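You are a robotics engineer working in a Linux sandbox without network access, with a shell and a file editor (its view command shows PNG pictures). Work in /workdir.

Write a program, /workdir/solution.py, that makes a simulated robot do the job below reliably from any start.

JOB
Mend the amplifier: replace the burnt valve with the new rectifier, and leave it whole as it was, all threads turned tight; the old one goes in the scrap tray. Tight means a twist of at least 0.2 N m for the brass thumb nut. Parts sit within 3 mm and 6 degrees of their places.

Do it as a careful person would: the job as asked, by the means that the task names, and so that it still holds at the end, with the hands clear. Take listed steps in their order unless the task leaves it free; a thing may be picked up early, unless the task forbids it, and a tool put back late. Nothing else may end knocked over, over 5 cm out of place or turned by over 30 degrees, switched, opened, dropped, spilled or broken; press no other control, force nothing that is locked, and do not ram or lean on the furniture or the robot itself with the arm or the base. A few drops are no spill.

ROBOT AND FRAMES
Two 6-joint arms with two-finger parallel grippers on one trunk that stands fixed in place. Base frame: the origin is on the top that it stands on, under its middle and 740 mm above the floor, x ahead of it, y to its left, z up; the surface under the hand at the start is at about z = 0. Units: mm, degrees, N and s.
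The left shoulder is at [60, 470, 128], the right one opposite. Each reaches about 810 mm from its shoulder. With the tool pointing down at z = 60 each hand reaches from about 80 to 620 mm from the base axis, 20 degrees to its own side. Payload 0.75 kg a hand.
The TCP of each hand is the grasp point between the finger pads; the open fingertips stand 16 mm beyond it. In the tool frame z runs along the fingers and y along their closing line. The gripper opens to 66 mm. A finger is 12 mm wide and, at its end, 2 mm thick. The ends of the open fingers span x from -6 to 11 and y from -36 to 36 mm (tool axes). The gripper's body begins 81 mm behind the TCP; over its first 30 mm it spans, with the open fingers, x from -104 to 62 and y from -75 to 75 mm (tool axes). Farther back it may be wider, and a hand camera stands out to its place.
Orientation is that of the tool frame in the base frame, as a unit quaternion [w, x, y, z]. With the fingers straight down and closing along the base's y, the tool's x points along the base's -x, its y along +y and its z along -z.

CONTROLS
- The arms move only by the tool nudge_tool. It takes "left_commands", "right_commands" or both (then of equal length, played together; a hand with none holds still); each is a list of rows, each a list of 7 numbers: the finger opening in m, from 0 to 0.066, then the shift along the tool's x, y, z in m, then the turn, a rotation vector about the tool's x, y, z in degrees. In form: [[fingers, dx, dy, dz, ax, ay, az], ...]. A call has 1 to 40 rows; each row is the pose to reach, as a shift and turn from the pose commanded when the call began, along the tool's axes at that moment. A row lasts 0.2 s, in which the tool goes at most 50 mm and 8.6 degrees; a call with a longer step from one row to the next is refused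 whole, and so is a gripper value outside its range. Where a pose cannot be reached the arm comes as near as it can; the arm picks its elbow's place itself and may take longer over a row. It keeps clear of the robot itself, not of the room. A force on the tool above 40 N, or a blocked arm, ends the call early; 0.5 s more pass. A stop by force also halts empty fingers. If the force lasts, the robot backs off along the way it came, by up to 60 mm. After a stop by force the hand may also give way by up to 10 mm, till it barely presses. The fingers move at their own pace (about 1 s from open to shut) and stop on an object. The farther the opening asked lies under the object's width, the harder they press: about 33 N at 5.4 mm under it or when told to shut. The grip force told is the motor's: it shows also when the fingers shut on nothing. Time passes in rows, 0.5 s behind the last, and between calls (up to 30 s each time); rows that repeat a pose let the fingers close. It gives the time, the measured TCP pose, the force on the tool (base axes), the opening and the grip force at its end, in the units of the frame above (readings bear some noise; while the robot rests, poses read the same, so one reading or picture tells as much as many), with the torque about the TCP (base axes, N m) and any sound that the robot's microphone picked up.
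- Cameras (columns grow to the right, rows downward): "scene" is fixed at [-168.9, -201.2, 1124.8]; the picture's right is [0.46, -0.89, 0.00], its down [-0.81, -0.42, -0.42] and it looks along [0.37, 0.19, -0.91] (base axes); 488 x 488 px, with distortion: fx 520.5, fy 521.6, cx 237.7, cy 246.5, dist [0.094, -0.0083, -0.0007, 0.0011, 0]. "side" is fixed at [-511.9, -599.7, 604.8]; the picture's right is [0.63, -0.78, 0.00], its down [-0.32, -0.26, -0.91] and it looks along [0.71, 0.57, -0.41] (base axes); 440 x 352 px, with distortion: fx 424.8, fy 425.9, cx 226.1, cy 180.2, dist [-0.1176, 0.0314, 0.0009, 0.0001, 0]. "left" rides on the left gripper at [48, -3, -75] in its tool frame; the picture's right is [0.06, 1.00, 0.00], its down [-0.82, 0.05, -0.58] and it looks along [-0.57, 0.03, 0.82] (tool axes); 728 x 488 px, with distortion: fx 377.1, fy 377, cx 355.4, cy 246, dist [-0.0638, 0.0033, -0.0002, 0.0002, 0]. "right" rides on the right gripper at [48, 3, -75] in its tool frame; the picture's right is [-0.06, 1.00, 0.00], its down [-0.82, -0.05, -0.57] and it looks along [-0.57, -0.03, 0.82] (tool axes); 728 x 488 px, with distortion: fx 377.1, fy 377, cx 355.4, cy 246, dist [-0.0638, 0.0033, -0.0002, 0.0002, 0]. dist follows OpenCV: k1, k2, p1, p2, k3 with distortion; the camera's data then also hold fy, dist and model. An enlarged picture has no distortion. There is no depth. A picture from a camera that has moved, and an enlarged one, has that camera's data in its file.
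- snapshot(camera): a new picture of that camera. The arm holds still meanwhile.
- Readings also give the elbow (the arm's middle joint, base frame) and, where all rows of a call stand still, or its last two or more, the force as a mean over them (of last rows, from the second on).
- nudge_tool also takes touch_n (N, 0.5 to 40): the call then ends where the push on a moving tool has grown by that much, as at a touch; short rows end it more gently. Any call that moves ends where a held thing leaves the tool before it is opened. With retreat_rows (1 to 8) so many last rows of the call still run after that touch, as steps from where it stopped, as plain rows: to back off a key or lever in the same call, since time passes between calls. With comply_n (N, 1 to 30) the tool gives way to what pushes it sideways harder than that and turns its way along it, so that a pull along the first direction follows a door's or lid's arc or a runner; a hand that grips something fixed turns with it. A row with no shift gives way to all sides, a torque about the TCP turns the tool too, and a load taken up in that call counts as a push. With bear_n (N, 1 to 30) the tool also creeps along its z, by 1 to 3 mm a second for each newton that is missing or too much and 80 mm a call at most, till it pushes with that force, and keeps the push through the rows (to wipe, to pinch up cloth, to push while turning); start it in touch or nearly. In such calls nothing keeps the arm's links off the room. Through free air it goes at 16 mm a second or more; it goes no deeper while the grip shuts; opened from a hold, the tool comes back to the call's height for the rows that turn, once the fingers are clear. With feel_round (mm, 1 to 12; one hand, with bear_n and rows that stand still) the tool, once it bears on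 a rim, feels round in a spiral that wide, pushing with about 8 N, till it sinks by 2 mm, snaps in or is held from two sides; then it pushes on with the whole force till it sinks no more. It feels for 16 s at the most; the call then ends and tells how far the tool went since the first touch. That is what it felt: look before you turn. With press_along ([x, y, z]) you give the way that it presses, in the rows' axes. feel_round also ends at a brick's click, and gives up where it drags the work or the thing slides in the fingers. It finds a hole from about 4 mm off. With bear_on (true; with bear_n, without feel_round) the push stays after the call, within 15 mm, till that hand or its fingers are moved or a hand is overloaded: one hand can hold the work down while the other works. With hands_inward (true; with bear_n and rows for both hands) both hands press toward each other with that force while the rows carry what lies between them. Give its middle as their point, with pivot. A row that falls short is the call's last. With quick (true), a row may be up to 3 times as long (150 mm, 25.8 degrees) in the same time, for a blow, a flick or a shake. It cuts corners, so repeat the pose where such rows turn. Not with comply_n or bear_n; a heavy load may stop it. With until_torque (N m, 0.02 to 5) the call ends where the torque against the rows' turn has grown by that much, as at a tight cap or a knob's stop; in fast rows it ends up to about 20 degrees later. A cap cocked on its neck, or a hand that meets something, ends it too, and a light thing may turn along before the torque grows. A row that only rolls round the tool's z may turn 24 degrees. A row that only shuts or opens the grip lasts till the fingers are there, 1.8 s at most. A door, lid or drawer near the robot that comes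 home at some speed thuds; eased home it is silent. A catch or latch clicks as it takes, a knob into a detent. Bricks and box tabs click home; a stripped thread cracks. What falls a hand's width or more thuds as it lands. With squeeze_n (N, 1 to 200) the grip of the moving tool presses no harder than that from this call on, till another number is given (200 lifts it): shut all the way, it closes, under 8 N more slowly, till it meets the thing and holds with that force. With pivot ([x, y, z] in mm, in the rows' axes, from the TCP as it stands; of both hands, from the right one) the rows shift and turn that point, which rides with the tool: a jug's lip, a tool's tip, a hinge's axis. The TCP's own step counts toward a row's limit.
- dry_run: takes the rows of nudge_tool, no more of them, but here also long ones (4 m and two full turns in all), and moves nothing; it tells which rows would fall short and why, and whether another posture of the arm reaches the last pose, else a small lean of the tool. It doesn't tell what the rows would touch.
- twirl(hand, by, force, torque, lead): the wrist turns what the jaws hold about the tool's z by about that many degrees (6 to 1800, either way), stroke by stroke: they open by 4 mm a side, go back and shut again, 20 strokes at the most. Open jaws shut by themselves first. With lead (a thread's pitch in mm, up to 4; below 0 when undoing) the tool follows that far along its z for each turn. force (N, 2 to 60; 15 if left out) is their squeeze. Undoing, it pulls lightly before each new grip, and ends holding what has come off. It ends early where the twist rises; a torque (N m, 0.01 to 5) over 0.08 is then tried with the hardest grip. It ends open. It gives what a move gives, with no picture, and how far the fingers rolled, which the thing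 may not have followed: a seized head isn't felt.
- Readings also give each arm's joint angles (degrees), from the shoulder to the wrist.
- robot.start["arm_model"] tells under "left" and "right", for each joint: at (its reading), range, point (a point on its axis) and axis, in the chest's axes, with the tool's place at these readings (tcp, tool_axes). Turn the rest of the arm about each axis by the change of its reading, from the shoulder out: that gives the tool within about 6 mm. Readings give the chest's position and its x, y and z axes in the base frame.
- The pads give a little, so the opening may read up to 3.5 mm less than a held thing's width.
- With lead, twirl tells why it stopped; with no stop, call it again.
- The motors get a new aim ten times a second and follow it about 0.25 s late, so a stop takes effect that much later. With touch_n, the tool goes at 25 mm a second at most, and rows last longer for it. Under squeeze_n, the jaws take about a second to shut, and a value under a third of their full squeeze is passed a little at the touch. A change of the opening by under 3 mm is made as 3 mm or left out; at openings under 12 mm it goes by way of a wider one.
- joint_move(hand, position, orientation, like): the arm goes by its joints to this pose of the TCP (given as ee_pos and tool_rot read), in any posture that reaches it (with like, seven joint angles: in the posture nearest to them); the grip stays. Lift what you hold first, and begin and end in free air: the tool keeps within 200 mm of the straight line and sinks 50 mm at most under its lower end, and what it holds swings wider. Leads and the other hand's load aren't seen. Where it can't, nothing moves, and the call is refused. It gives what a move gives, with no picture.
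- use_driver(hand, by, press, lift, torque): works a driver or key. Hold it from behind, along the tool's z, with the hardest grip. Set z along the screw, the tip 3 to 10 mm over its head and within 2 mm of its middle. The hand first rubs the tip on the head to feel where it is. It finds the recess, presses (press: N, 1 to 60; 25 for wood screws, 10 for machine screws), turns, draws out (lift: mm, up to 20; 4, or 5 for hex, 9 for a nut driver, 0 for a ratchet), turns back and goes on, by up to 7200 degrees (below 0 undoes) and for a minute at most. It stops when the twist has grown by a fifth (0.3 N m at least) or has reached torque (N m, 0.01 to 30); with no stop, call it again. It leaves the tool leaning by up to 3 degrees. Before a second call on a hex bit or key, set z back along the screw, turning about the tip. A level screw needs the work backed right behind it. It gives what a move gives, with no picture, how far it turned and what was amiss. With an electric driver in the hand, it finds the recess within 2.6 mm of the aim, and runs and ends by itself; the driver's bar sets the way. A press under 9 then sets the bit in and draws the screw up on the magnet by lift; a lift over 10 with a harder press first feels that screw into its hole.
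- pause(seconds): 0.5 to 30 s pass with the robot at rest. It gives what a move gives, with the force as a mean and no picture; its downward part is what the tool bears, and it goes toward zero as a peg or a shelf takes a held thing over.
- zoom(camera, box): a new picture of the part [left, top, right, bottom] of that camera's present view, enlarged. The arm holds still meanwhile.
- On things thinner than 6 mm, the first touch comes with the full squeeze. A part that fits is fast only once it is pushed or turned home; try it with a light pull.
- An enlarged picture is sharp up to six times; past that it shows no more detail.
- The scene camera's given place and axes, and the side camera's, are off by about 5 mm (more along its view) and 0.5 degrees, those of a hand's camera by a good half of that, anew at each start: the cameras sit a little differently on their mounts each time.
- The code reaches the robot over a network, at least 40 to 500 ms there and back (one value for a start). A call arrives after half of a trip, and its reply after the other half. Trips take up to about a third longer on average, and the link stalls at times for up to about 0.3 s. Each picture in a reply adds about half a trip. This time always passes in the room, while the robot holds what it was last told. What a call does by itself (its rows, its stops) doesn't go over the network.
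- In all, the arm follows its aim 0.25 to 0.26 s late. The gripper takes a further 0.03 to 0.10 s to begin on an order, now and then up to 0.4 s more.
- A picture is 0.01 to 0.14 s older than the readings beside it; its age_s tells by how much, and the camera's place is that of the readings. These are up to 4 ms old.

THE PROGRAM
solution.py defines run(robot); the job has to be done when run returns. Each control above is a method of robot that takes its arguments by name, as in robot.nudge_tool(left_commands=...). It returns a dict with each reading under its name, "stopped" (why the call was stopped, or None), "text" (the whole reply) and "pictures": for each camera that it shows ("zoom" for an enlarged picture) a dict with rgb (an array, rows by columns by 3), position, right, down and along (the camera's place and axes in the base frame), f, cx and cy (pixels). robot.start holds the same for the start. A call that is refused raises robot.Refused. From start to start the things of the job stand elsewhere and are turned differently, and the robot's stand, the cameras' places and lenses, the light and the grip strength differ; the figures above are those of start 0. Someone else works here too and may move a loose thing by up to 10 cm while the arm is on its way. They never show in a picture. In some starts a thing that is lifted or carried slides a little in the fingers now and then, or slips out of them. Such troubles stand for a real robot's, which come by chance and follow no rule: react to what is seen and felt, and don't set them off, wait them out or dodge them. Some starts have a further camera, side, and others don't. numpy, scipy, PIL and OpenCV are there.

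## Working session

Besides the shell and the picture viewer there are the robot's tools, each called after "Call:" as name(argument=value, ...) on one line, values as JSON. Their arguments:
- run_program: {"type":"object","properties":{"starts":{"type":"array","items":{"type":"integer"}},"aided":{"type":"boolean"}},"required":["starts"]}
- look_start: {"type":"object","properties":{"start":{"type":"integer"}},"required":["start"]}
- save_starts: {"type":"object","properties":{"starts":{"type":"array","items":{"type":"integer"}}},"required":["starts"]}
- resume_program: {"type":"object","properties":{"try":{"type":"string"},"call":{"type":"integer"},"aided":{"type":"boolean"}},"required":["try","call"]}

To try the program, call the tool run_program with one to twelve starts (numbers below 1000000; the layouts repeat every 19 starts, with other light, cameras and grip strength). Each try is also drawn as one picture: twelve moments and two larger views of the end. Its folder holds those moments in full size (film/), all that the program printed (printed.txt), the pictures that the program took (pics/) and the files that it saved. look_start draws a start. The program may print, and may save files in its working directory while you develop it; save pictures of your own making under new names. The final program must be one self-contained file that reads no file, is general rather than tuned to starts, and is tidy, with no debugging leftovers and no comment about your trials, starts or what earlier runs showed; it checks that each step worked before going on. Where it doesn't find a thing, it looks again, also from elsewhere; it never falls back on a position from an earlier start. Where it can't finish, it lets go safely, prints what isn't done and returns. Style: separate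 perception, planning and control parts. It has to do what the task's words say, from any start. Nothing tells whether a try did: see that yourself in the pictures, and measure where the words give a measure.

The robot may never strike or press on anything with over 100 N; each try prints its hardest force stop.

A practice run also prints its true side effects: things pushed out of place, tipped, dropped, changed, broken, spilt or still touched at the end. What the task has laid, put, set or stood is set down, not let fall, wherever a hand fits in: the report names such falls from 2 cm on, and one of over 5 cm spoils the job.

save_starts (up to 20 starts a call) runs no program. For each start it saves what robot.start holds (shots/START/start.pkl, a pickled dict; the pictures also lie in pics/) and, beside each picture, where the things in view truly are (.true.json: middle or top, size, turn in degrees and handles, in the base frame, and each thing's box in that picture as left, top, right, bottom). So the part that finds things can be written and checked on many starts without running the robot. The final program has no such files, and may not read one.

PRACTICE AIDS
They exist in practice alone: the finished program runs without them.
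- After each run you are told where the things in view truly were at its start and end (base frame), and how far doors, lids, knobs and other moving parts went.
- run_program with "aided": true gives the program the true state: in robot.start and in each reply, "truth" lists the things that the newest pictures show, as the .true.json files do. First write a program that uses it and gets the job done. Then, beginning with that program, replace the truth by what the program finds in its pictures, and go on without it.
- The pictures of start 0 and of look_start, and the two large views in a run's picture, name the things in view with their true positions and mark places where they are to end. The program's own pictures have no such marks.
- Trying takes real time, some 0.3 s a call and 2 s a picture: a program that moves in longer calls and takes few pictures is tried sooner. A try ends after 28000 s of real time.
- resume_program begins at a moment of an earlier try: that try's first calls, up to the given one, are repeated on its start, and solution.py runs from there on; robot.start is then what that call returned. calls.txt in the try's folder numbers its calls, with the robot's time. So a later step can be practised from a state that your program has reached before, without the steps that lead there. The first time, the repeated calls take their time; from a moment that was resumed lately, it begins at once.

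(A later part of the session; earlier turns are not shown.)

View /tmp/m.png

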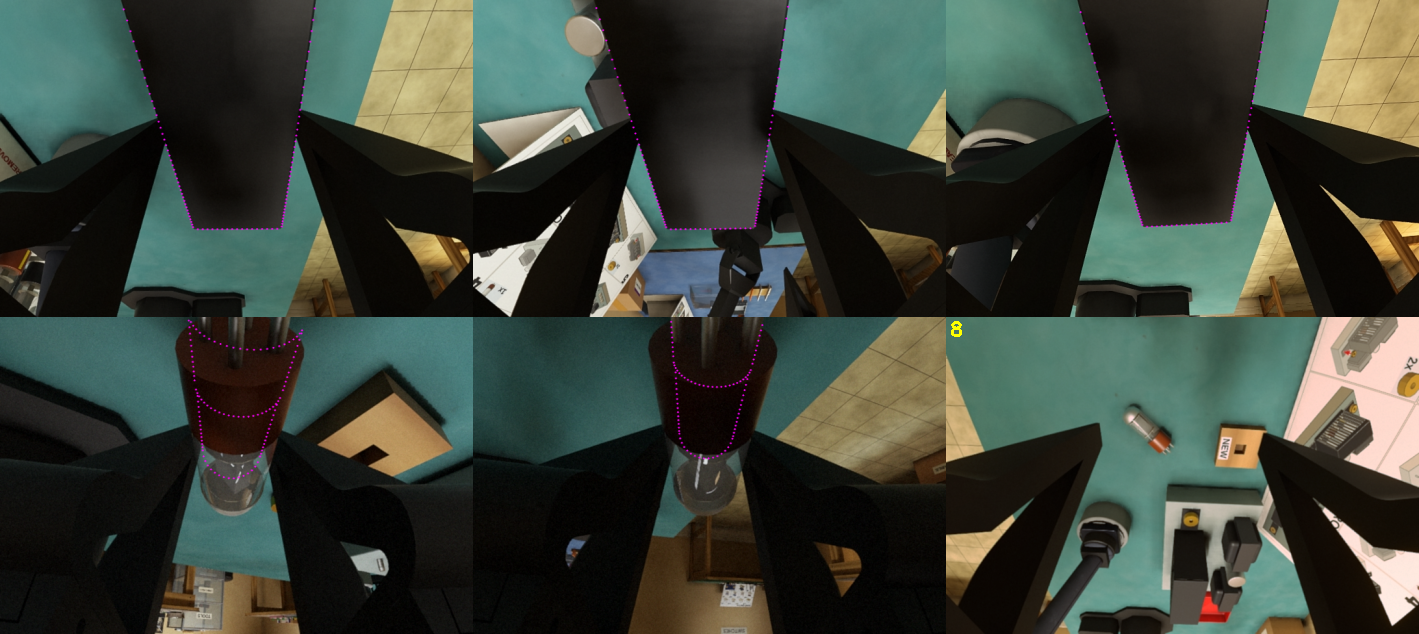

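```bash
cd /workdir && wc -l src/* && cat src/36_grips.py && cat src/60_job.py
```

```text
   142 src/00_head.py
   361 src/10_vision.py
   191 src/20_models.py
   304 src/30_find.py
   203 src/35_plan.py
   236 src/36_grips.py
   302 src/40_arm.py
   238 src/50_bench.py
   613 src/60_job.py
  2590 total


# ======================================================================================
# Planning: grips and places
# ======================================================================================

NUT_GRIP, VALVE_GRIP, CAGE_GRIP = 20.0, 72.0, 143.0  # heights of the grasp point in each part's frame
NUT_LEANS = (0, 15, -15, 30, -30, 40, -40, 48)
CAGE_LIFT = 110.0  # so far up, the cage is clear of the valves


def backed(T, by):
    """The hand pose drawn back along the fingers."""
    return T @ pose((0, 0, -by))


def ease(arm, poses, room, points, skip=(), floor=True, enough=15.0):
    """How well the arm can take all these poses: above zero where it can."""
    postures = [arm.joints_for(T) for T in poses]
    joint_room = min(map(arm.chain.room, postures))
    if joint_room < 2:
        return -1.0
    gap = min(clearance(arm, q, room, points, skip, floor) for q in postures)
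    return -1.0 if gap < 0.5 else float(np.sqrt(min(joint_room / 12, 1) * min(gap / enough, 1)))


def best_of(options, rate):
    """The option whose rating, less its cost, is highest, or None; options are (cost, option) pairs."""
    best, merit = None, -np.inf
    for cost, option in sorted(options, key=lambda pair: pair[0]):
        if 1 - cost <= merit:
            break
        rating = rate(option)
        if rating > 0 and rating - cost > merit:
            best, merit = option, rating - cost
    return best


def place_robot(room, arms):
    """Put the robot's own fixed parts into the room, with the berth that the arms give them."""
    for arm in arms:
        foot = arm.base(arm.errors) @ pose(carry(arm.chain.chest, arm.chain.points[0]) * [1, 1, 0])
        room.put(arm.side + " drum", foot, [((0, 0, 0), (0, 0, 170))], 118)
        room.put(arm.side + " box", foot, [((-205, -60, 0), (0, 60, 60))])
    middle = blend(*[arm.base(arm.errors) for arm in arms], 0.5)
    room.put("mast foot", middle, [((0, 0, 0), (0, 0, 100))], 50)
    room.put("mast", middle @ pose((0, 0, 90), turn([0, -16, 0])), [((0, 0, 0), (0, 0, 700))], 25)


def look_pose(arm, room, point, distance, facing=None, enough=40.0):
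    """A hand pose whose camera has the point at that distance: above the fingers, or beside their load."""
    point, points, options = np.asarray(point, float), arm.outline(OPEN), []
    facing = bearing(point - arm.shoulder) if facing is None else facing
    sights = [(-0.3, 0, 1)] if arm.load is None else [(-0.4, 0.5, 1), (-0.4, -0.5, 1)]
    swings, leans = (0, 30, -30, 60, -60, 90, -90, 135, -135), (0, 12, -12, 25, 40)
    for sight, swing, lean in itertools.product(sights, swings, leans):
        T = hand_pose((0, 0, 0), facing + swing, lean)
        T = shifted(T, point - carry(T, arm.mount[:3, 3] + distance * unit(sight)))
        options.append((abs(swing) / 300 + abs(lean) / 100, T))
    return best_of(options, lambda T: ease(arm, [T], room, points, enough=enough))


def mat_spots(room, mat, middle, reach, free):
    """Places within `reach` of a point where the mat is bare for `free` all round."""
    spots = grid_points(middle, reach, 25.0)
    spots = spots[room.distances(spots + 5 * EZ) >= free]
    return spots[mat.bare(spots[:, None] + disc_points(0.8 * free)).all(1)]


def stud_grip(end, z, swing):
    """The hand at a nut on its stud; the cage leaves it room to swing by 20 degrees either way."""
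    return hand_pose((0, end * STUD_Y, z + NUT_GRIP), swing - 90 * end)


def nut_grip(arm, room, nut):
    """A hand pose that takes a loose nut by its rim.

    An upright nut is taken straight from above, a fallen one so that the hand can turn it far toward upright.
    """
    axis, disc, points = nut.pose[:3, 2], carry(nut.pose, (NUT_HUB + NUT_HEIGHT) / 2 * EZ), hand_points(40)
    facings = np.arange(-180, 180, 15) if abs(axis[2]) > 0.7 else bearing(axis) + np.array([0, 180])
    floor, options = carry(nut.pose, nut.points)[:, 2].min(), []
    for facing, lean in itertools.product(facings, (0,) if nut.upright else NUT_LEANS):
        T = hand_pose((0, 0, 0), facing, lean)
        T = shifted(T, disc - carry(T, (0 if nut.upright else 4, 0, 11.5)))
        T = shifted(T, max(floor + 1.5 - carry(T, points)[:, 2].min(), 0) * EZ)
        tilt = min(angle_between(carry(hand_pose((0, 0, 0), 0, end), axis @ T[:3, :3]), EZ) for end in NUT_LEANS)
        options.append((abs(wrap(facing + 90 * arm.end)) / 400 + max(tilt - 30, 0) / 25, T))
    return best_of(options, lambda T: ease(arm, [T, backed(T, 55)], room, points, [nut.name], False, 8))


def nut_place(arm, room, mat, shunned):
    """A pose for the held nut on the mat, as near upright as can be: near its stud, but away from shunned points."""
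    stud, points, hands = on_stud(arm.end, 0)[:3, 3], arm.outline(44), []
    for lean in NUT_LEANS:
        for swing in (0, 45, -45, 90, -90, 180) if lean else (0,):
            hand = hand_pose((0, 0, 0), swing - 90 * arm.end, lean)
            T = shifted(hand, -carry(hand, points)[:, 2].min() * EZ) @ arm.held
            hands.append((abs(swing) / 600 + abs(lean) / 200 + max(angle_between(T[:3, 2], EZ) - 10, 0) / 25, T))
    options = []
    for spot in mat_spots(room, mat, stud, 300, 45):
        crowding = sum(max(0, 150 - np.linalg.norm((spot - point)[:2])) for point in shunned)
        options += [(cost + np.linalg.norm(spot - stud) / 1000 + crowding / 200, shifted(T, spot)) for cost, T in hands]
    return best_of(options, lambda T: ease(arm, [backed(T @ inverse(arm.held), by) for by in (0, 55)], room, points,
                                           floor=False, enough=25 if arm.held[2, 2] < -0.9 else 8))


def cage_grip(arm, room, cage):
    """A hand pose, in the cage's frame, that suits both where the cage is and its place on the amplifier."""
    points = hand_points(OPEN)
    options = [(abs(lean) / 50 + (facing < 0) / 10, hand_pose(CAGE_GRIP * EZ, facing, lean))
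               for facing in (90, -90) for lean in range(-20, 21, 5)]
    return best_of(options, lambda T: ease(arm, [cage.pose @ T, shifted(cage.pose @ T, 45 * EZ), T,
                                                 shifted(T, CAGE_LIFT * EZ)], room, points, [cage.name, "valves"]))


def cage_place(arm, room, mat):
    """A pose for the held cage on the mat, well clear of everything."""
    footprint = box_points(((-45, -140, 0), (45, 140, 0)), 30)
    points, options = arm.outline(OPEN), []
    spots = grid_points(arm.shoulder, 450, 35.0)
    for yaw in (0, 30, -30, 60, -60, -90):
        prints = spots[:, None] + carry(spin(yaw), footprint)
        bare = mat.bare(prints).mean(1) > 0.97
        for spot, print_ in zip(spots[bare], prints[bare]):
            gap = room.distances(print_ + 5 * EZ).min()
            if gap > 5:
                cost = np.linalg.norm(spot) / 2000 + abs(yaw) / 600 + max(0, 50 - gap) / 100
                options.append((cost, pose(spot - DECK_Z * EZ) @ spin(yaw)))

    def rate(T):
        down, over, high = (shifted(T @ inverse(arm.held), z * EZ) for z in (0, 28, 90))
        rating = ease(arm, [down, high], room, points, floor=False, enough=30)
        return rating if rating > 0 and Ways(arm, over, room, points).plain() else -1.0

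    return best_of(options, rate)


def watching_posts(arm, room):
    """Two poses from which the left camera sees the left flange of a cage that comes down, or None."""
    room = copy.deepcopy(room)
    room.put("cage and hand", np.eye(4), [((-85, -135, 0), (85, 135, 450))])
    posts = [look_pose(arm, room, (0, STUD_Y, 90), 300, facing, 60) for facing in (-45, -100)]
    return None if any(post is None for post in posts) else posts


def socket_grip(arm, room, seat, valve):
    """A hand pose, in an upright valve's frame, that suits both where it stands and its socket."""
    points = hand_points(40)
    options = [(abs(facing) / 400 + lean / 30, hand_pose(VALVE_GRIP * EZ, facing, lean))
               for facing in range(-180, 180, 15) for lean in (0, 6, 12, 18, 24)]

    def rate(T):
        poses = [shifted(place @ T, z * EZ) for place in (seat, valve.pose) for z in (0, 50)]
        return ease(arm, poses, room, points, [valve.name], enough=4)

    return best_of(options, rate)


def socket_porch(arm, room, seated):
    """The pose from which the hand carries a valve straight in between its neighbours, and back out."""
    options = [(rank / 20, shifted(seated, by)) for rank, by in enumerate(
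        [(-55, 0, 30), (-50, 0, 60), (0, 0, 110), (-40, 0, 100), (-45, 0, 30)])]
    over, points = shifted(seated, 30 * EZ), arm.outline()
    return best_of(options, lambda T: min(ease(arm, [T], room, points),
                                          ease(arm, [blend(T, over, 0.5)], room, points, enough=2)))


def lying_grip(arm, room, part, for_standing):
    """A hand pose and an opening that take a lying valve by its glass.

    To stand the valve up afterwards, the fingers have to lean toward its pins.
    """
    valve, axis, floor, options = part.pose, part.pose[:3, 2], ground(part.middle), []
    up, points = unit(EZ - axis * axis[2]), {opening: hand_points(opening) for opening in (42, 35)}
    leans = (35, 25, 45, 15) if for_standing else (0, 15, -15, -30, 30)
    for (rank, lean), side, along, roll, opening in itertools.product(
            enumerate(leans), (1, -1), (66, 74, 56, 46), (0, 7, -7), points):
        top = turn(axis * roll) @ up
        z, y = -turn(np.cross(top, axis) * lean) @ top, side * np.cross(top, axis)
        T = pose(carry(valve, along * EZ), np.c_[np.cross(y, z), y, z])
        tips = carry(T, [(x, k * opening / 2, 16) for x in (-6, 11) for k in (-1, 1)])
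        T = backed(T, (floor + 1.5 - tips[:, 2].min()) / -z[2])
        if not for_standing or carry(inverse(valve) @ T, HAND_BODY)[:, 2].min() > 12:
            cost = 0.06 * rank + 0.01 * abs(along - 68) + 0.03 * abs(roll) + 0.03 * (42 - opening)
            options.append((cost, (T, opening)))
    return best_of(options, lambda option: ease(
        arm, [option[0], backed(option[0], 50), shifted(option[0], 40 * EZ)], room, points[option[1]],
        [part.name], False, 10))


def standing_place(arm, room, mat):
    """A pose for the held valve on its pins, where it can be looked at and taken from every side."""
    if carry(inverse(arm.held), HAND_BODY)[:, 2].min() < 8:
        return None
    fingers, points, options = bearing(inverse(arm.held)[:3, 2]), hand_points(60), []
    for spot in mat_spots(room, mat, arm.shoulder, 460, 50):
        out = spot - arm.shoulder
        for swing in (45, -45, 65, -65):
            cost = 0.002 * abs(np.linalg.norm(out[:2]) - 350) + 0.004 * abs(swing) + 0.001 * np.linalg.norm(spot)
            options.append((cost, pose(spot) @ spin(bearing(out) + swing - fingers)))

    def rate(T):
        hand, facing = T @ inverse(arm.held), bearing(T[:3, 3] - arm.shoulder)
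        rating = ease(arm, [hand, shifted(hand, 30 * EZ), backed(hand, 70)], room, points, floor=False, enough=12)
        tops = [hand_pose(T[:3, 3] + z * EZ, facing + swing) for z, swing in ((72, 0), (140, 0), (72, 120), (72, -120))]
        return rating if rating < 0 else min(rating, ease(arm, tops, room, points))

    return best_of(options, rate)


def laying_way(arm, room, places, floor):
    """Hand poses that lay the held valve down, its pose then, and which of the places that is.

    A place is a middle and a bearing.  The valve touches with its pins and, held lightly,
    tips over between the fingers.
    """
    grasp, tips, points, options = inverse(arm.held)[:3, 3], np.vstack(finger_hulls(30)), hand_points(44), []
    for (rank, (middle, direction)), lean in itertools.product(enumerate(places), range(-35, 46, 5)):
        hand = hand_pose((0, 0, 0), 0, lean)
        hand = spin(direction - bearing((hand @ arm.held)[:3, 2])) @ hand
        axes = (hand @ arm.held)[:3, :3]
        rise = np.degrees(np.arcsin(axes[2, 2]))
        if not -4 < rise < 62:
            continue
        way, lowest = [], floor + 2.5 - carry(hand, tips)[:, 2].min()
        for angle in np.linspace(rise, 0, int(abs(rise) / 6) + 2):
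            cos, sin = heading(angle)[:2]
            pins = middle * [1, 1, 0] - VALVE_LENGTH / 2 * heading(direction)
            pins[2] = floor + max(7 * cos, BASE_RADIUS * cos - PIN_LENGTH * sin)
            valve = pose(pins, turn(np.cross(EZ, heading(direction)) * (rise - angle)) @ axes)
            place = carry(valve, grasp)
            way.append(shifted(hand, np.r_[place[:2], max(place[2], lowest)]))
        options.append((rank / 100 + abs(rise) / 100 + abs(lean) / 200, (way, valve, places[rank])))
    return best_of(options, lambda option: ease(
        arm, [shifted(option[0][0], 40 * EZ), option[0][0], option[0][-1]], room, points, floor=False, enough=8))


# ======================================================================================
# Control: the repair
# ======================================================================================

SHUT, LOOSE = 19.0, 31.0  # openings for the strokes on a nut
STROKE, STROKE_LEAD = 30.0, 0.079  # a stroke's angle, and how far it moves the nut along its thread
SWING = 13.0  # so far either way, the hand turns without touching the cage
TIGHT, FIRM = 0.21, 0.3  # the twist that a nut has to bear, and the one that is aimed at
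# The force and the twist to and fro of each push on the rectifier.
PUSHES = [(9, 0), (14, 2), (14, 4), (16, 7), (19, 4), (22, 7)] + [(force, 2) for force in range(25, 41, 3)]


def stroke(way, shut=SHUT):
    """The rows of one stroke on a nut: clockwise for way 1, back for -1."""
    half, whole = way * STROKE / 2, way * STROKE
    return [(shut, 0), (shut, half), (shut, whole), (shut, whole), (LOOSE, whole), (LOOSE, half), (LOOSE, 0)]


class Repair(Workbench):
    """The steps of the job.  Each can be called again after a mishap, and goes on from where it got to."""

    def __init__(self, robot):
        super().__init__(robot)
        self.nuts = {1: Nut("left thumb nut"), -1: Nut("right thumb nut")}
        self.cage, self.burnt, self.rectifier = Cage(), Valve("burnt valve"), Valve("rectifier")
        for one, other in (self.nuts.values(), (self.burnt, self.rectifier)):
            one.twin, other.twin = other, one
        self.tray, self.stand = Box("scrap tray", TRAY, [RED], TRAY_WALLS), Box("stand", STAND, [WOOD, BROWN])
        self.socket = None

    def steps(self):
        return [("find the amplifier", self.find_bench),
                ("look over the bench", self.survey),
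                ("take the left thumb nut off", lambda: self.take_nut_off(self.left)),
                ("take the right thumb nut off", lambda: self.take_nut_off(self.right)),
                ("take the cage off", self.take_cage_off),
                ("put the burnt valve in the scrap tray", self.scrap_burnt_valve),
< truncated lines 287-539 >
...d self.at_stud(arm, nut):
            self.amplifier.nuts[arm.end] = self.reach_nut(arm, nut, STROKE / 2)
        else:
            self.amplifier.nuts.pop(arm.end, None)
            if arm.load is None:
                self.take_nut(arm, nut)
            self.start_nut(arm, nut)
        self.screw_down(arm, nut)
        self.tighten(arm, nut)
        if self.nut_height(arm, nut) > NUT_SEAT_Z + 2.5:
            raise Trouble(f"the {nut.name} has jammed above the flange")
        self.amplifier.nuts[arm.end] = NUT_SEAT_Z
        arm.grip(40)
        arm.move(shifted(arm.pose, 35 * EZ), pace=10.0)

    # ---- the cage

    def take_cage(self):
        arm, cage = self.right, self.cage
        if cage.lost or not self.spot(cage, self.look_at(arm, cage.middle, 280, 90 + bearing(cage.pose[:3, 0]))):
            self.search(arm, cage)
        grip = self.approach(arm, cage, lambda: (
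            cage.pose @ needed(cage_grip(arm, self.room, cage), "grip for the cage"), OPEN), 45, 36)
        arm.settle(grip, within=0.8)
        self.grasp(arm, cage)
        self.amplifier.cage = None

    def lift_cage(self):
        """Lift the held cage straight up: off the valves, or off the mat."""
        arm = self.right
        now = arm.pose @ arm.held
        if np.linalg.norm(now[:2, 3]) < 40 and now[2, 3] < CAGE_LIFT - 5:
            arm.move(shifted(arm.pose, 18 * EZ), pace=4.0)
            arm.move(shifted(inverse(arm.held), (now[0, 3], now[1, 3], CAGE_LIFT)), pace=10.0)
        elif now[2, 3] < 20 - DECK_Z:
            arm.move(shifted(arm.pose, 30 * EZ), pace=10.0)

    def take_cage_off(self):
        arm, cage = self.alone(self.right), self.cage
        if arm.load is None and cage.lost:
            self.search(arm, cage)
        if arm.load is None:
            if np.linalg.norm(cage.middle[:2]) > 120 and not ground(cage.middle):
                return
            self.take_cage()
        self.lift_cage()
        self.set_down(arm, needed(cage_place(arm, self.room, self.mat), "place for the cage"), OPEN, 50)

    def watch_cage(self, posts):
        """Let the left camera tell, from two posts, where the held cage truly is; gives by how much that is news."""
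        left, right = self.left, self.right
        guess, wholes, closes = right.pose @ right.held, [], []
        for post in sorted(posts, key=lambda post: np.linalg.norm(post[:3, 3] - left.place)):
            if np.linalg.norm(post[:3, 3] - left.place) > 10:
                self.travel(left, post, OPEN)
            wholes.append(self.sight(left, True))
            closes.append(left.look_closely(carry(guess, (0, STUD_Y - 10, DECK_Z)), 45))
        T = needed(find_held_cage(wholes, closes, guess), "cage in the left camera's views")
        right.held = inverse(right.pose) @ T
        return np.linalg.norm(difference(T, guess)[:2])

    def lower_cage(self, posts):
        """Lower the held cage over the valves, until its flanges lie on the deck."""
        arm = self.right

        def settle(z, dx=0.0, dy=0.0, within=0.4):
            arm.settle(shifted(inverse(arm.held), (dx, dy, z)), carry(arm.held, DECK_Z * EZ), within, 0.3)

        self.check_hold(arm, self.sight(arm))
        self.watch_cage(posts)
        settle(CAGE_LIFT, within=1.5)
        arm.move(shifted(inverse(arm.held), 20 * EZ), pace=8.0)
        for dx, dy in ((0, 0), (0, 0), (0, 2), (0, -2), (2, 0), (-2, 0)):
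            for _ in range(3):
                settle(18, dx, dy)
                if self.watch_cage(posts) < 0.8:
                    break
            settle(17, dx, dy)
            if arm.touch_down(shifted(inverse(arm.held), (dx, dy, 0)), 12, 7) < 3:
                return
            arm.relax()
            arm.move(shifted(inverse(arm.held), 20 * EZ), pace=5.0)
        raise Trouble("the cage does not go over its studs")

    def put_cage_on(self):
        arm = self.right
        if arm.load is None:
            self.alone(arm)
            self.take_cage()
        self.lift_cage()
        self.check_hold(arm, self.sight(arm))
        posts = needed(watching_posts(self.left, self.room), "places to watch the cage from")
        self.travel(self.left, posts[0], OPEN)
        self.sight(self.left, True)
        self.travel(arm, shifted(inverse(arm.held), (CAGE_LIFT + 3) * EZ))
        self.lower_cage(posts)
        self.let_go(arm, OPEN, np.eye(4))
        arm.move(backed(arm.pose, 50), pace=12.0)
        self.rest(self.left)
        self.check_cage(arm)

    def check_cage(self, arm):
        """See that the cage lies flat in its place, and note how it sits on its studs."""
        self.travel(arm, needed(look_pose(arm, self.room, (0, -60, 70), 280, 70), "place to look from"))
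        view = arm.look()
        seen = arm.sight(self.amplifier, view.without(self.cage.points, 8))
        if not seen or not self.spot(self.cage, view.at(arm.pose @ arm.mount)):
            raise Trouble("the cage is not seen in its place")
        ends = [(0, end * STUD_Y, DECK_Z) for end in (-1, 1)]
        if abs(carry(self.cage.pose, ends) - ends).max() > 3.5:
            raise Trouble("the cage does not lie flat in its place")
        self.amplifier.cage = shifted(level(self.cage.pose), -self.cage.pose[2, 3] * EZ)

    # ---- the valves

    @property
    def seat(self):
        return seated_valve(self.socket)

    def in_socket(self, valve):
        return valve.upright and np.linalg.norm(valve.pose[:3, 3] - self.seat[:3, 3]) < 9

    def take_standing(self, arm, valve):
        """Take an upright valve from above, with the grip that will suit it in the socket."""
        def plan():
            if not valve.upright:
                raise Trouble(f"the {valve.name} has fallen over")
            grip = socket_grip(arm, self.room, self.seat, valve)
            return valve.pose @ needed(grip, f"grip for the {valve.name}"), 42

        arm.settle(self.approach(arm, valve, plan, 50, 42), within=0.5)
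        if not valve.keyed and valve is self.rectifier:
            raise Trouble("the rectifier has been moved")
        self.grasp(arm, valve, gently=True)

    def take_lying(self, arm, valve, for_standing):
        def plan():
            grip = lying_grip(arm, self.room, valve, for_standing) if for_standing else None
            return needed(grip or lying_grip(arm, self.room, valve, False), f"grip for the {valve.name}")

        self.approach(arm, valve, plan, 50, 28)
        self.grasp(arm, valve)
        valve.keyed = False
        arm.move(shifted(arm.pose, 40 * EZ), pace=10.0)
        self.check_hold(arm, arm.look())

    def pull_out(self, arm):
        start = arm.pose
        for force in range(8, 40, 2):
            rise = arm.place[2] - start[2, 3]
            if rise > PIN_LENGTH + 2:
                arm.relax()
                arm.move(shifted(start, 32 * EZ), pace=10.0)
                return
            arm.strain(shifted(start, rise * EZ), force, 0.6)
        self.let_go(arm, 36, self.seat)
        raise Trouble("the burnt valve does not come out")

    def find_burnt_valve(self, arm):
        for facing in (0, 60, 120):
            with contextlib.suppress(Trouble):
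                if self.socket is None:
                    self.socket = find_burnt_socket(self.look_at(arm, (0, 0, 90), 240, facing, True))
        self.amplifier.valves.remove(needed(self.socket, "burnt valve"))
        self.note(self.burnt, self.seat)
        self.note_valves()

    def scrap_burnt_valve(self):
        arm, valve, tray = self.alone(self.right), self.burnt, self.tray
        if self.socket is None:
            self.find_burnt_valve(arm)
        if arm.load is None:
            if valve.lost:
                self.search(arm, valve)
            if self.in_tray(valve):
                return
            plugged = self.in_socket(valve)
            self.take_standing(arm, valve) if valve.upright else self.take_lying(arm, valve, False)
            if plugged:
                self.pull_out(arm)
                arm.move(needed(socket_porch(arm, self.room, self.seat @ inverse(arm.held)), "way out"))
        if tray.lost or not self.spot(tray, self.look_at(arm, tray.middle, 340)):
            self.search(arm, tray)
        self.lay_down(arm, [(tray.middle, bearing(tray.pose[:3, 1]) + half) for half in (0, 180)], tray)
        view = self.look_at(arm, tray.middle, 260)
        if not self.spot(valve, view) or not self.spot(tray, view) or not self.in_tray(valve):
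            raise Trouble("the burnt valve is not seen in the scrap tray")

    def in_tray(self, valve):
        x, y, z = carry(inverse(self.tray.pose), valve.middle)
        return abs(x) < 42 and abs(y) < 62 and z < 28

    def find_stripe(self, arm, valve):
        """Look at a standing valve from several sides, until its stripe shows well away from its outline."""
        place, points = valve.pose[:3, 3], hand_points(OPEN)
        facings = [bearing(place - arm.shoulder) + swing for swing in (0, 120, -120, 60, -60, 180)]
        while facings:
            facing = facings.pop(0)
            goal = hand_pose(place + 125 * EZ - 50 * heading(facing), facing)
            if ease(arm, [goal], self.room, points) < 0.3:
                continue
            self.travel(arm, goal, OPEN)
            if not self.spot(valve, self.sight(arm)) or not valve.upright:
                raise Trouble("the rectifier does not stand where it was set down")
            view = arm.look_closely(carry(valve.pose, 40 * EZ), 50)
            T, _ = refit([view], valve_model, level(valve.pose), [2, 2, 2, 0, 0, 0], 12, 3)
            stripe = stripe_bearing(view, T)
            if stripe is not None:
                aside, again = wrap(bearing(T[:3, 0]) + stripe + 180 - facing), valve.keyed
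                self.note(valve, T @ spin(stripe + 180))
                valve.keyed = True
                facings = [] if abs(aside) < 48 or again else [facing + share * aside for share in (0.7, 0.4)]
        if not valve.keyed:
            raise Trouble("the rectifier's stripe is not seen")

    def plug_in(self, arm):
        """Carry the held rectifier over its socket, find the holes with its pins and push it home."""
        def seated(offset=(0, 0, 0)):
            return shifted(self.seat, offset) @ inverse(arm.held)

        if np.linalg.norm((arm.pose @ arm.held - self.seat)[:2, 3]) > 10:
            self.travel(arm, needed(socket_porch(arm, self.room, seated()), "way to the socket"))
            self.check_hold(arm, self.sight(arm))
        arm.move(shifted(seated(), 28 * EZ), pace=12.0)
        for offset in [np.zeros(3)] * 2 + [1.2 * heading(angle) for angle in (0, 180, 90, -90)]:
            arm.settle(seated(offset + 20 * EZ), arm.held[:3, 3], 0.8)
            self.check_hold(arm, self.sight(arm, True), (45 * EZ, 45))
            arm.settle(seated(offset + 17 * EZ), arm.held[:3, 3])
            arm.touch_down(seated(offset), 13, -6, 12)
            if self.push_home(arm, seated(offset)):
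                return
            arm.relax()
            arm.move(shifted(arm.pose, (seated()[2, 3] + 22 - arm.place[2]) * EZ), pace=5.0)
        self.rectifier.keyed = False
        raise Trouble("the rectifier does not go into its socket")

    @staticmethod
    def push_home(arm, goal):
        """Push ever harder, and twist a little so that the pins find their holes; True once the valve is home."""
        height = arm.place[2] - goal[2, 3]
        for force, twist in PUSHES:
            arm.strain(shifted(goal, (height - 1) * EZ), -force, twist=twist if height > 7.5 else min(twist, 2))
            height = arm.place[2] - goal[2, 3]
            if arm.heard("snap") or (height < 1.2 and force > 30):
                arm.strain(goal, -min(force + 3, 37))
                return True
            if force >= 22 and height > 9:
                break
        return False

    def put_rectifier_in(self):
        valve = self.rectifier
        for _ in range(14):
            arm = next((arm for arm in self.arms if arm.load is valve), None)
            if arm is None:
                arm = self.alone(min(self.arms, key=lambda arm: np.linalg.norm(valve.middle - arm.shoulder + 60 * EY)))
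                if valve.lost:
                    self.search(arm, valve)
                elif self.in_socket(valve) and valve.pose[2, 3] < self.seat[2, 3] + 4:
                    self.amplifier.valves.add(self.socket)
                    self.room.take(valve.name)
                    return self.note_valves()
                elif not valve.upright:
                    self.take_lying(arm, valve, True)
                elif not valve.keyed:
                    self.find_stripe(arm, valve)
                else:
                    self.take_standing(arm, valve)
                    arm.move(shifted(arm.pose, 25 * EZ), pace=10.0)
            elif valve.keyed:
                self.plug_in(arm)
                self.let_go(arm, 36)
                arm.move(shifted(arm.pose, 50 * EZ), pace=10.0)
                self.spot(valve, self.look_at(arm, self.seat[:3, 3] + 30 * EZ, 200, -20, True))
            else:
                self.stand_up(arm)
        raise Trouble("the rectifier is not in its socket")

    def stand_up(self, arm):
        """Stand the held rectifier on its pins; if this grip does not allow it, lay it where another will."""
        place = standing_place(arm, self.room, self.mat)
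        if place is not None:
            return self.set_down(arm, place, 60, 70)
        spots = mat_spots(self.room, self.mat, arm.shoulder, 450, 70)
        spots = sorted(spots, key=lambda spot: abs(np.linalg.norm((spot - arm.shoulder)[:2]) - 350))[:12]
        self.lay_down(arm, [(spot, bearing(arm.shoulder - spot) + swing) for swing in (0, 45, -45) for spot in spots])
        self.spot(self.rectifier, self.sight(arm))

    # ---- the end

    def put_away(self, arm):
        if arm.load is self.cage:
            self.take_cage_off()
        elif isinstance(arm.load, Nut):
            self.park_nut(arm)
        elif arm.load is not None:
            self.stand_up(arm)

    def leave(self):
        """Put down whatever a hand still holds, and take the hands clear; tells whether they are."""
        for arm in self.arms:
            with contextlib.suppress(Trouble):
                self.persist(lambda: self.put_away(arm), 2)
            with contextlib.suppress(Trouble):
                if arm.load is not None:
                    self.put_down_here(arm)
            with contextlib.suppress(Trouble):
                self.persist(lambda: self.rest(arm), 3)
        return all(arm.resting for arm in self.arms)


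def run(robot):
    repair = Repair(robot)
    steps = repair.steps()
    for number, (_, action) in enumerate(steps):
        try:
            repair.persist(action)
        except Trouble as trouble:
            print(f"Stopped: {trouble}. Not done: {'; '.join(name for name, _ in steps[number:])}.")
            break
    if not repair.leave():
        print("Not done: take the hands clear.")
```

```bash
cd /workdir && cat src/50_bench.py
```

```text
# ======================================================================================
# Control: skills that all steps share
# ======================================================================================

REST = (230.0, 440.0, 350.0)  # where the left hand waits, in the base frame; the right one is opposite


class Workbench:
    """Both arms and what they know of the bench."""

    def __init__(self, robot):
        self.robot = robot
        self.left, self.right = self.arms = [Arm(robot, side, robot.start) for side in ("left", "right")]
        self.amplifier, self.room, self.mat = Amplifier(), Room(), Mat()
        self.searches = 0

    def other(self, arm):
        return self.right if arm is self.left else self.left

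    def note(self, part, T):
        part.pose, part.lost = T, False
        self.room.put(part.name, T, part.boxes, part.radius)

    # ---- getting about

    def travel(self, arm, goal, opening=None):
        other = self.other(arm)
        if not other.resting:
            points = other.outline()
            self.room.put("other hand", other.pose, [(points.min(0) - 70 * EZ, points.max(0))])
        ways = Ways(arm, goal, self.room, arm.outline(opening))
        way = ways.plain() or ways.winding()
        self.room.take("other hand")
        arm.follow(needed(way, f"clear way for the {arm.side} arm"), opening)

    def rest(self, arm):
        if not arm.resting:
            self.travel(arm, inverse(arm.bench) @ hand_pose(np.multiply(REST, (1, arm.end, 1)), 0))
            arm.resting = True

    def alone(self, arm):
        """Send the other arm out of this one's way."""
        self.rest(self.other(arm))
        return arm

    # ---- looking

    def sight(self, arm, must=False):
        """A new view; where the amplifier shows in it, the hand's pose is corrected by that."""
        view, other = arm.look(), self.other(arm)
        clear = view if other.load is None else view.without(carry(other.pose @ other.held, other.load.points))
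        if not arm.sight(self.amplifier, clear) and must:
            raise Trouble(f"the {arm.side} camera does not make out the amplifier")
        return view.at(arm.pose @ arm.mount)

    def look_at(self, arm, point, distance, facing=None, must=False):
        goal = needed(look_pose(arm, self.room, point, distance, facing), "place to look from")
        self.travel(arm, goal, OPEN if arm.load is None else None)
        return self.sight(arm, must)

    def spot(self, part, view):
        """Bring a part's pose up to date by a view; False if the view does not show it."""
        T = part.find(view)
        if T is not None:
            self.note(part, T)
        part.lost = T is None
        return T is not None

    def search(self, arm, part, middle=None):
        """Look for a part, first where it was last and then ever farther around."""
        spots = grid_points(part.middle if middle is None else middle, 420, 60.0)
        spots[:, 2] = [ground(spot) + 10 for spot in spots]
        swing, self.searches = (0, 50, -50)[self.searches % 3], self.searches + 1
        looks = 0
        while len(spots) and looks < 14:
            done = np.arange(len(spots)) == 0
            with contextlib.suppress(Trouble):
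                view = self.look_at(arm, spots[0], 330, bearing(spots[0] - arm.shoulder) + swing)
                self.mat.add(view)
                if self.spot(part, view):
                    self.searches = 0
                    return
                shown = view.shows(spots[:, None] + disc_points(40)).all(1) & (view.depth(spots) < 500)
                done |= shown & ~behind(spots, view.eye, self.amplifier(view.eye)[1])
                looks += 1
            spots = spots[~done]
        raise Trouble(f"the {part.name} is nowhere to be seen")

    def check_hold(self, arm, view, closely=None):
        """Find how the part sits in the fingers now; `closely` is a point of it to enlarge."""
        part, hand, spread = arm.load, arm.pose, [4, 1, 4, 1.5, 8, 1.5]
        slides = [sign * size * np.eye(6)[axis] for sign in (-1, 1) for axis, size in ((0, 6), (2, 7), (4, 12))]

        def fitted(view, held, start=None, reaches=(20, 12, 8, 5, 3, 2)):
            fit = fit_edges([view.unmasked()], part.model, lambda x: hand @ step(x) @ held, spread, reaches, start)
            return fit, step(fit.x) @ held

        fits = [fitted(view, arm.held, slide) for slide in [None] + slides]
        if not any(fit.good(0.6) for fit, _ in fits):
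            drops = np.arange(12, np.ptp(part.points[:, 2]) / 2.5, 6)
            fits += [fitted(view, shifted(arm.held, -drop * hand[2, :3])) for drop in drops]
        fit, held = max(fits, key=lambda pair: pair[0].support + 0.05 * (pair is fits[0]))
        if fit.good(0.4):
            arm.held = held
        if fit.good(0.4) and closely is not None:
            view = arm.look_closely(carry(hand @ held, closely[0]), closely[1])
            fit, held = fitted(view, held, reaches=(12, 8, 5, 4))
            if fit.good(0.4):
                arm.held = held

    # ---- taking and setting down

    def approach(self, arm, part, plan, back, near):
        """Put the open fingers round a part, by way of looks from `back` and from `near` before it.

        `plan` gives a grip and an opening for the part's pose.  It is asked anew if the part has moved.
        """
        doubted = None
        for _ in range(6):
            confirmed = False
            if part.lost:
                before = part.middle
                self.search(arm, part)
                confirmed = np.linalg.norm(part.middle - before) < 6
            before, (grip, opening) = part.pose, plan()
            self.travel(arm, backed(grip, back), opening)
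            if not self.spot(part, self.sight(arm)) and not confirmed:
                continue
            part.lost, planned, grip = False, grip, part.pose @ inverse(before) @ grip
            if np.linalg.norm(difference(grip, planned)) > 14:
                continue
            arm.settle(backed(grip, near), within=0.7)
            if part.stays(arm.look()) or (doubted is not None and np.linalg.norm(part.middle - doubted) < 3):
                self.close_in(arm, grip)
                return grip
            doubted = part.middle
            arm.move(backed(grip, back))
        raise Trouble(f"the {part.name} does not stay where it was seen")

    @staticmethod
    def close_in(arm, grip):
        arm.move(grip, pace=6.0)
        if np.linalg.norm(arm.place - grip[:3, 3]) > 9:
            raise Trouble(f"something is in the way of the {arm.side} hand")

    def grasp(self, arm, part, gently=False):
        held = inverse(arm.pose) @ part.pose
        if gently:
            arm.grip(0, 8)
        arm.grip(0)
        if abs(arm.width - part.width) > 5:
            part.lost = True
            raise Trouble(f"the fingers have missed the {part.name}")
        arm.load, arm.held = part, shifted(held, -carry(held, part.points.mean(0))[1] * EY)
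        self.room.take(part.name)

    def let_go(self, arm, opening, T=None):
        """Open the fingers without a jerk; T is the part's pose, if it is not the one it was held in."""
        part = arm.load
        arm.relax()
        arm.grip(0, 3)
        self.note(part, arm.pose @ arm.held if T is None else T)
        arm.load = None
        arm.grip(min(part.width + 8, opening))
        if opening > arm.opening + 3:
            arm.grip(opening)

    def set_down(self, arm, place, opening, back):
        """Stand the held part on the mat, draw the hand back and see that the part is there."""
        part = arm.load
        self.travel(arm, shifted(place @ inverse(arm.held), 28 * EZ))
        self.check_hold(arm, self.sight(arm))
        goal = place @ inverse(arm.held)
        arm.settle(shifted(goal, 12 * EZ), within=2.0, twist=3.0)
        if arm.touch_down(goal, 6, 10) > 7:
            self.room.put(f"something at {np.round(place[:2, 3])}", pose(place[:3, 3] * [1, 1, 0]), [STAND])
            raise Trouble(f"something lies where the {part.name} was to go")
        self.let_go(arm, opening, shifted(place, (arm.place - goal[:3, 3]) * [1, 1, 0]))
        arm.move(backed(arm.pose, back), pace=12.0)
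        if not self.spot(part, self.sight(arm)):
            self.search(arm, part)

    def lay_down(self, arm, places, tray=None):
        """Lay the held valve on its side, at one of the places: on the mat, or in a tray."""
        def plan(places):
            floor = 0.0 if tray is None else TRAY_FLOOR
            return needed(laying_way(arm, self.room, places, floor), f"way to lay the {arm.load.name} down")

        way, _, place = plan(places)
        self.travel(arm, shifted(way[0], 40 * EZ))
        view = self.sight(arm)
        if tray is not None and not tray.stays(view):
            tray.lost = True
            raise Trouble(f"the {tray.name} has been moved")
        self.check_hold(arm, view)
        way, valve, _ = plan([place])
        self.travel(arm, shifted(way[0], 15 * EZ))
        arm.move(shifted(way[0], 2 * EZ), pace=5.0)
        arm.grip(0, 8)
        arm.send(arm.lead(arm.route(way + [way[-1]], 4.0, 3.0))[0])
        self.let_go(arm, 44, valve)
        arm.move(shifted(arm.pose, 70 * EZ))

    # ---- mishaps

    def recover(self):
        """See what the hands still hold, and lift them off whatever they touch."""
        reply = self.robot.pause(seconds=1.0)
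        for arm in self.arms:
            arm.read(reply)
            if arm.resting:
                continue
            if arm.slipped:
                arm.load.pose, arm.load.lost = arm.pose @ arm.held, True
                arm.load = None
            with contextlib.suppress(Trouble):
                arm.relax()
                arm.grip(min(max(arm.width, 24) + 10, OPEN) if arm.load is None else 0)
                arm.move(shifted(arm.pose, 35 * EZ), pace=8.0)

    def persist(self, action, tries=5):
        """Do a step, and take it up again after a mishap."""
        for left in reversed(range(tries)):
            try:
                return action()
            except (Trouble, self.robot.Refused, np.linalg.LinAlgError) as mishap:
                self.recover()
                if not left:
                    raise Trouble(str(mishap)) from mishap

    def put_down_here(self, arm):
        """Lower the load until it bears on whatever is beneath it, and let go."""
        height = carry(arm.pose, arm.outline())[:, 2].min()
        arm.touch_down(shifted(arm.pose, -height * EZ), height, 10, height)
        self.let_go(arm, OPEN)
        arm.move(shifted(arm.pose, 50 * EZ))
```

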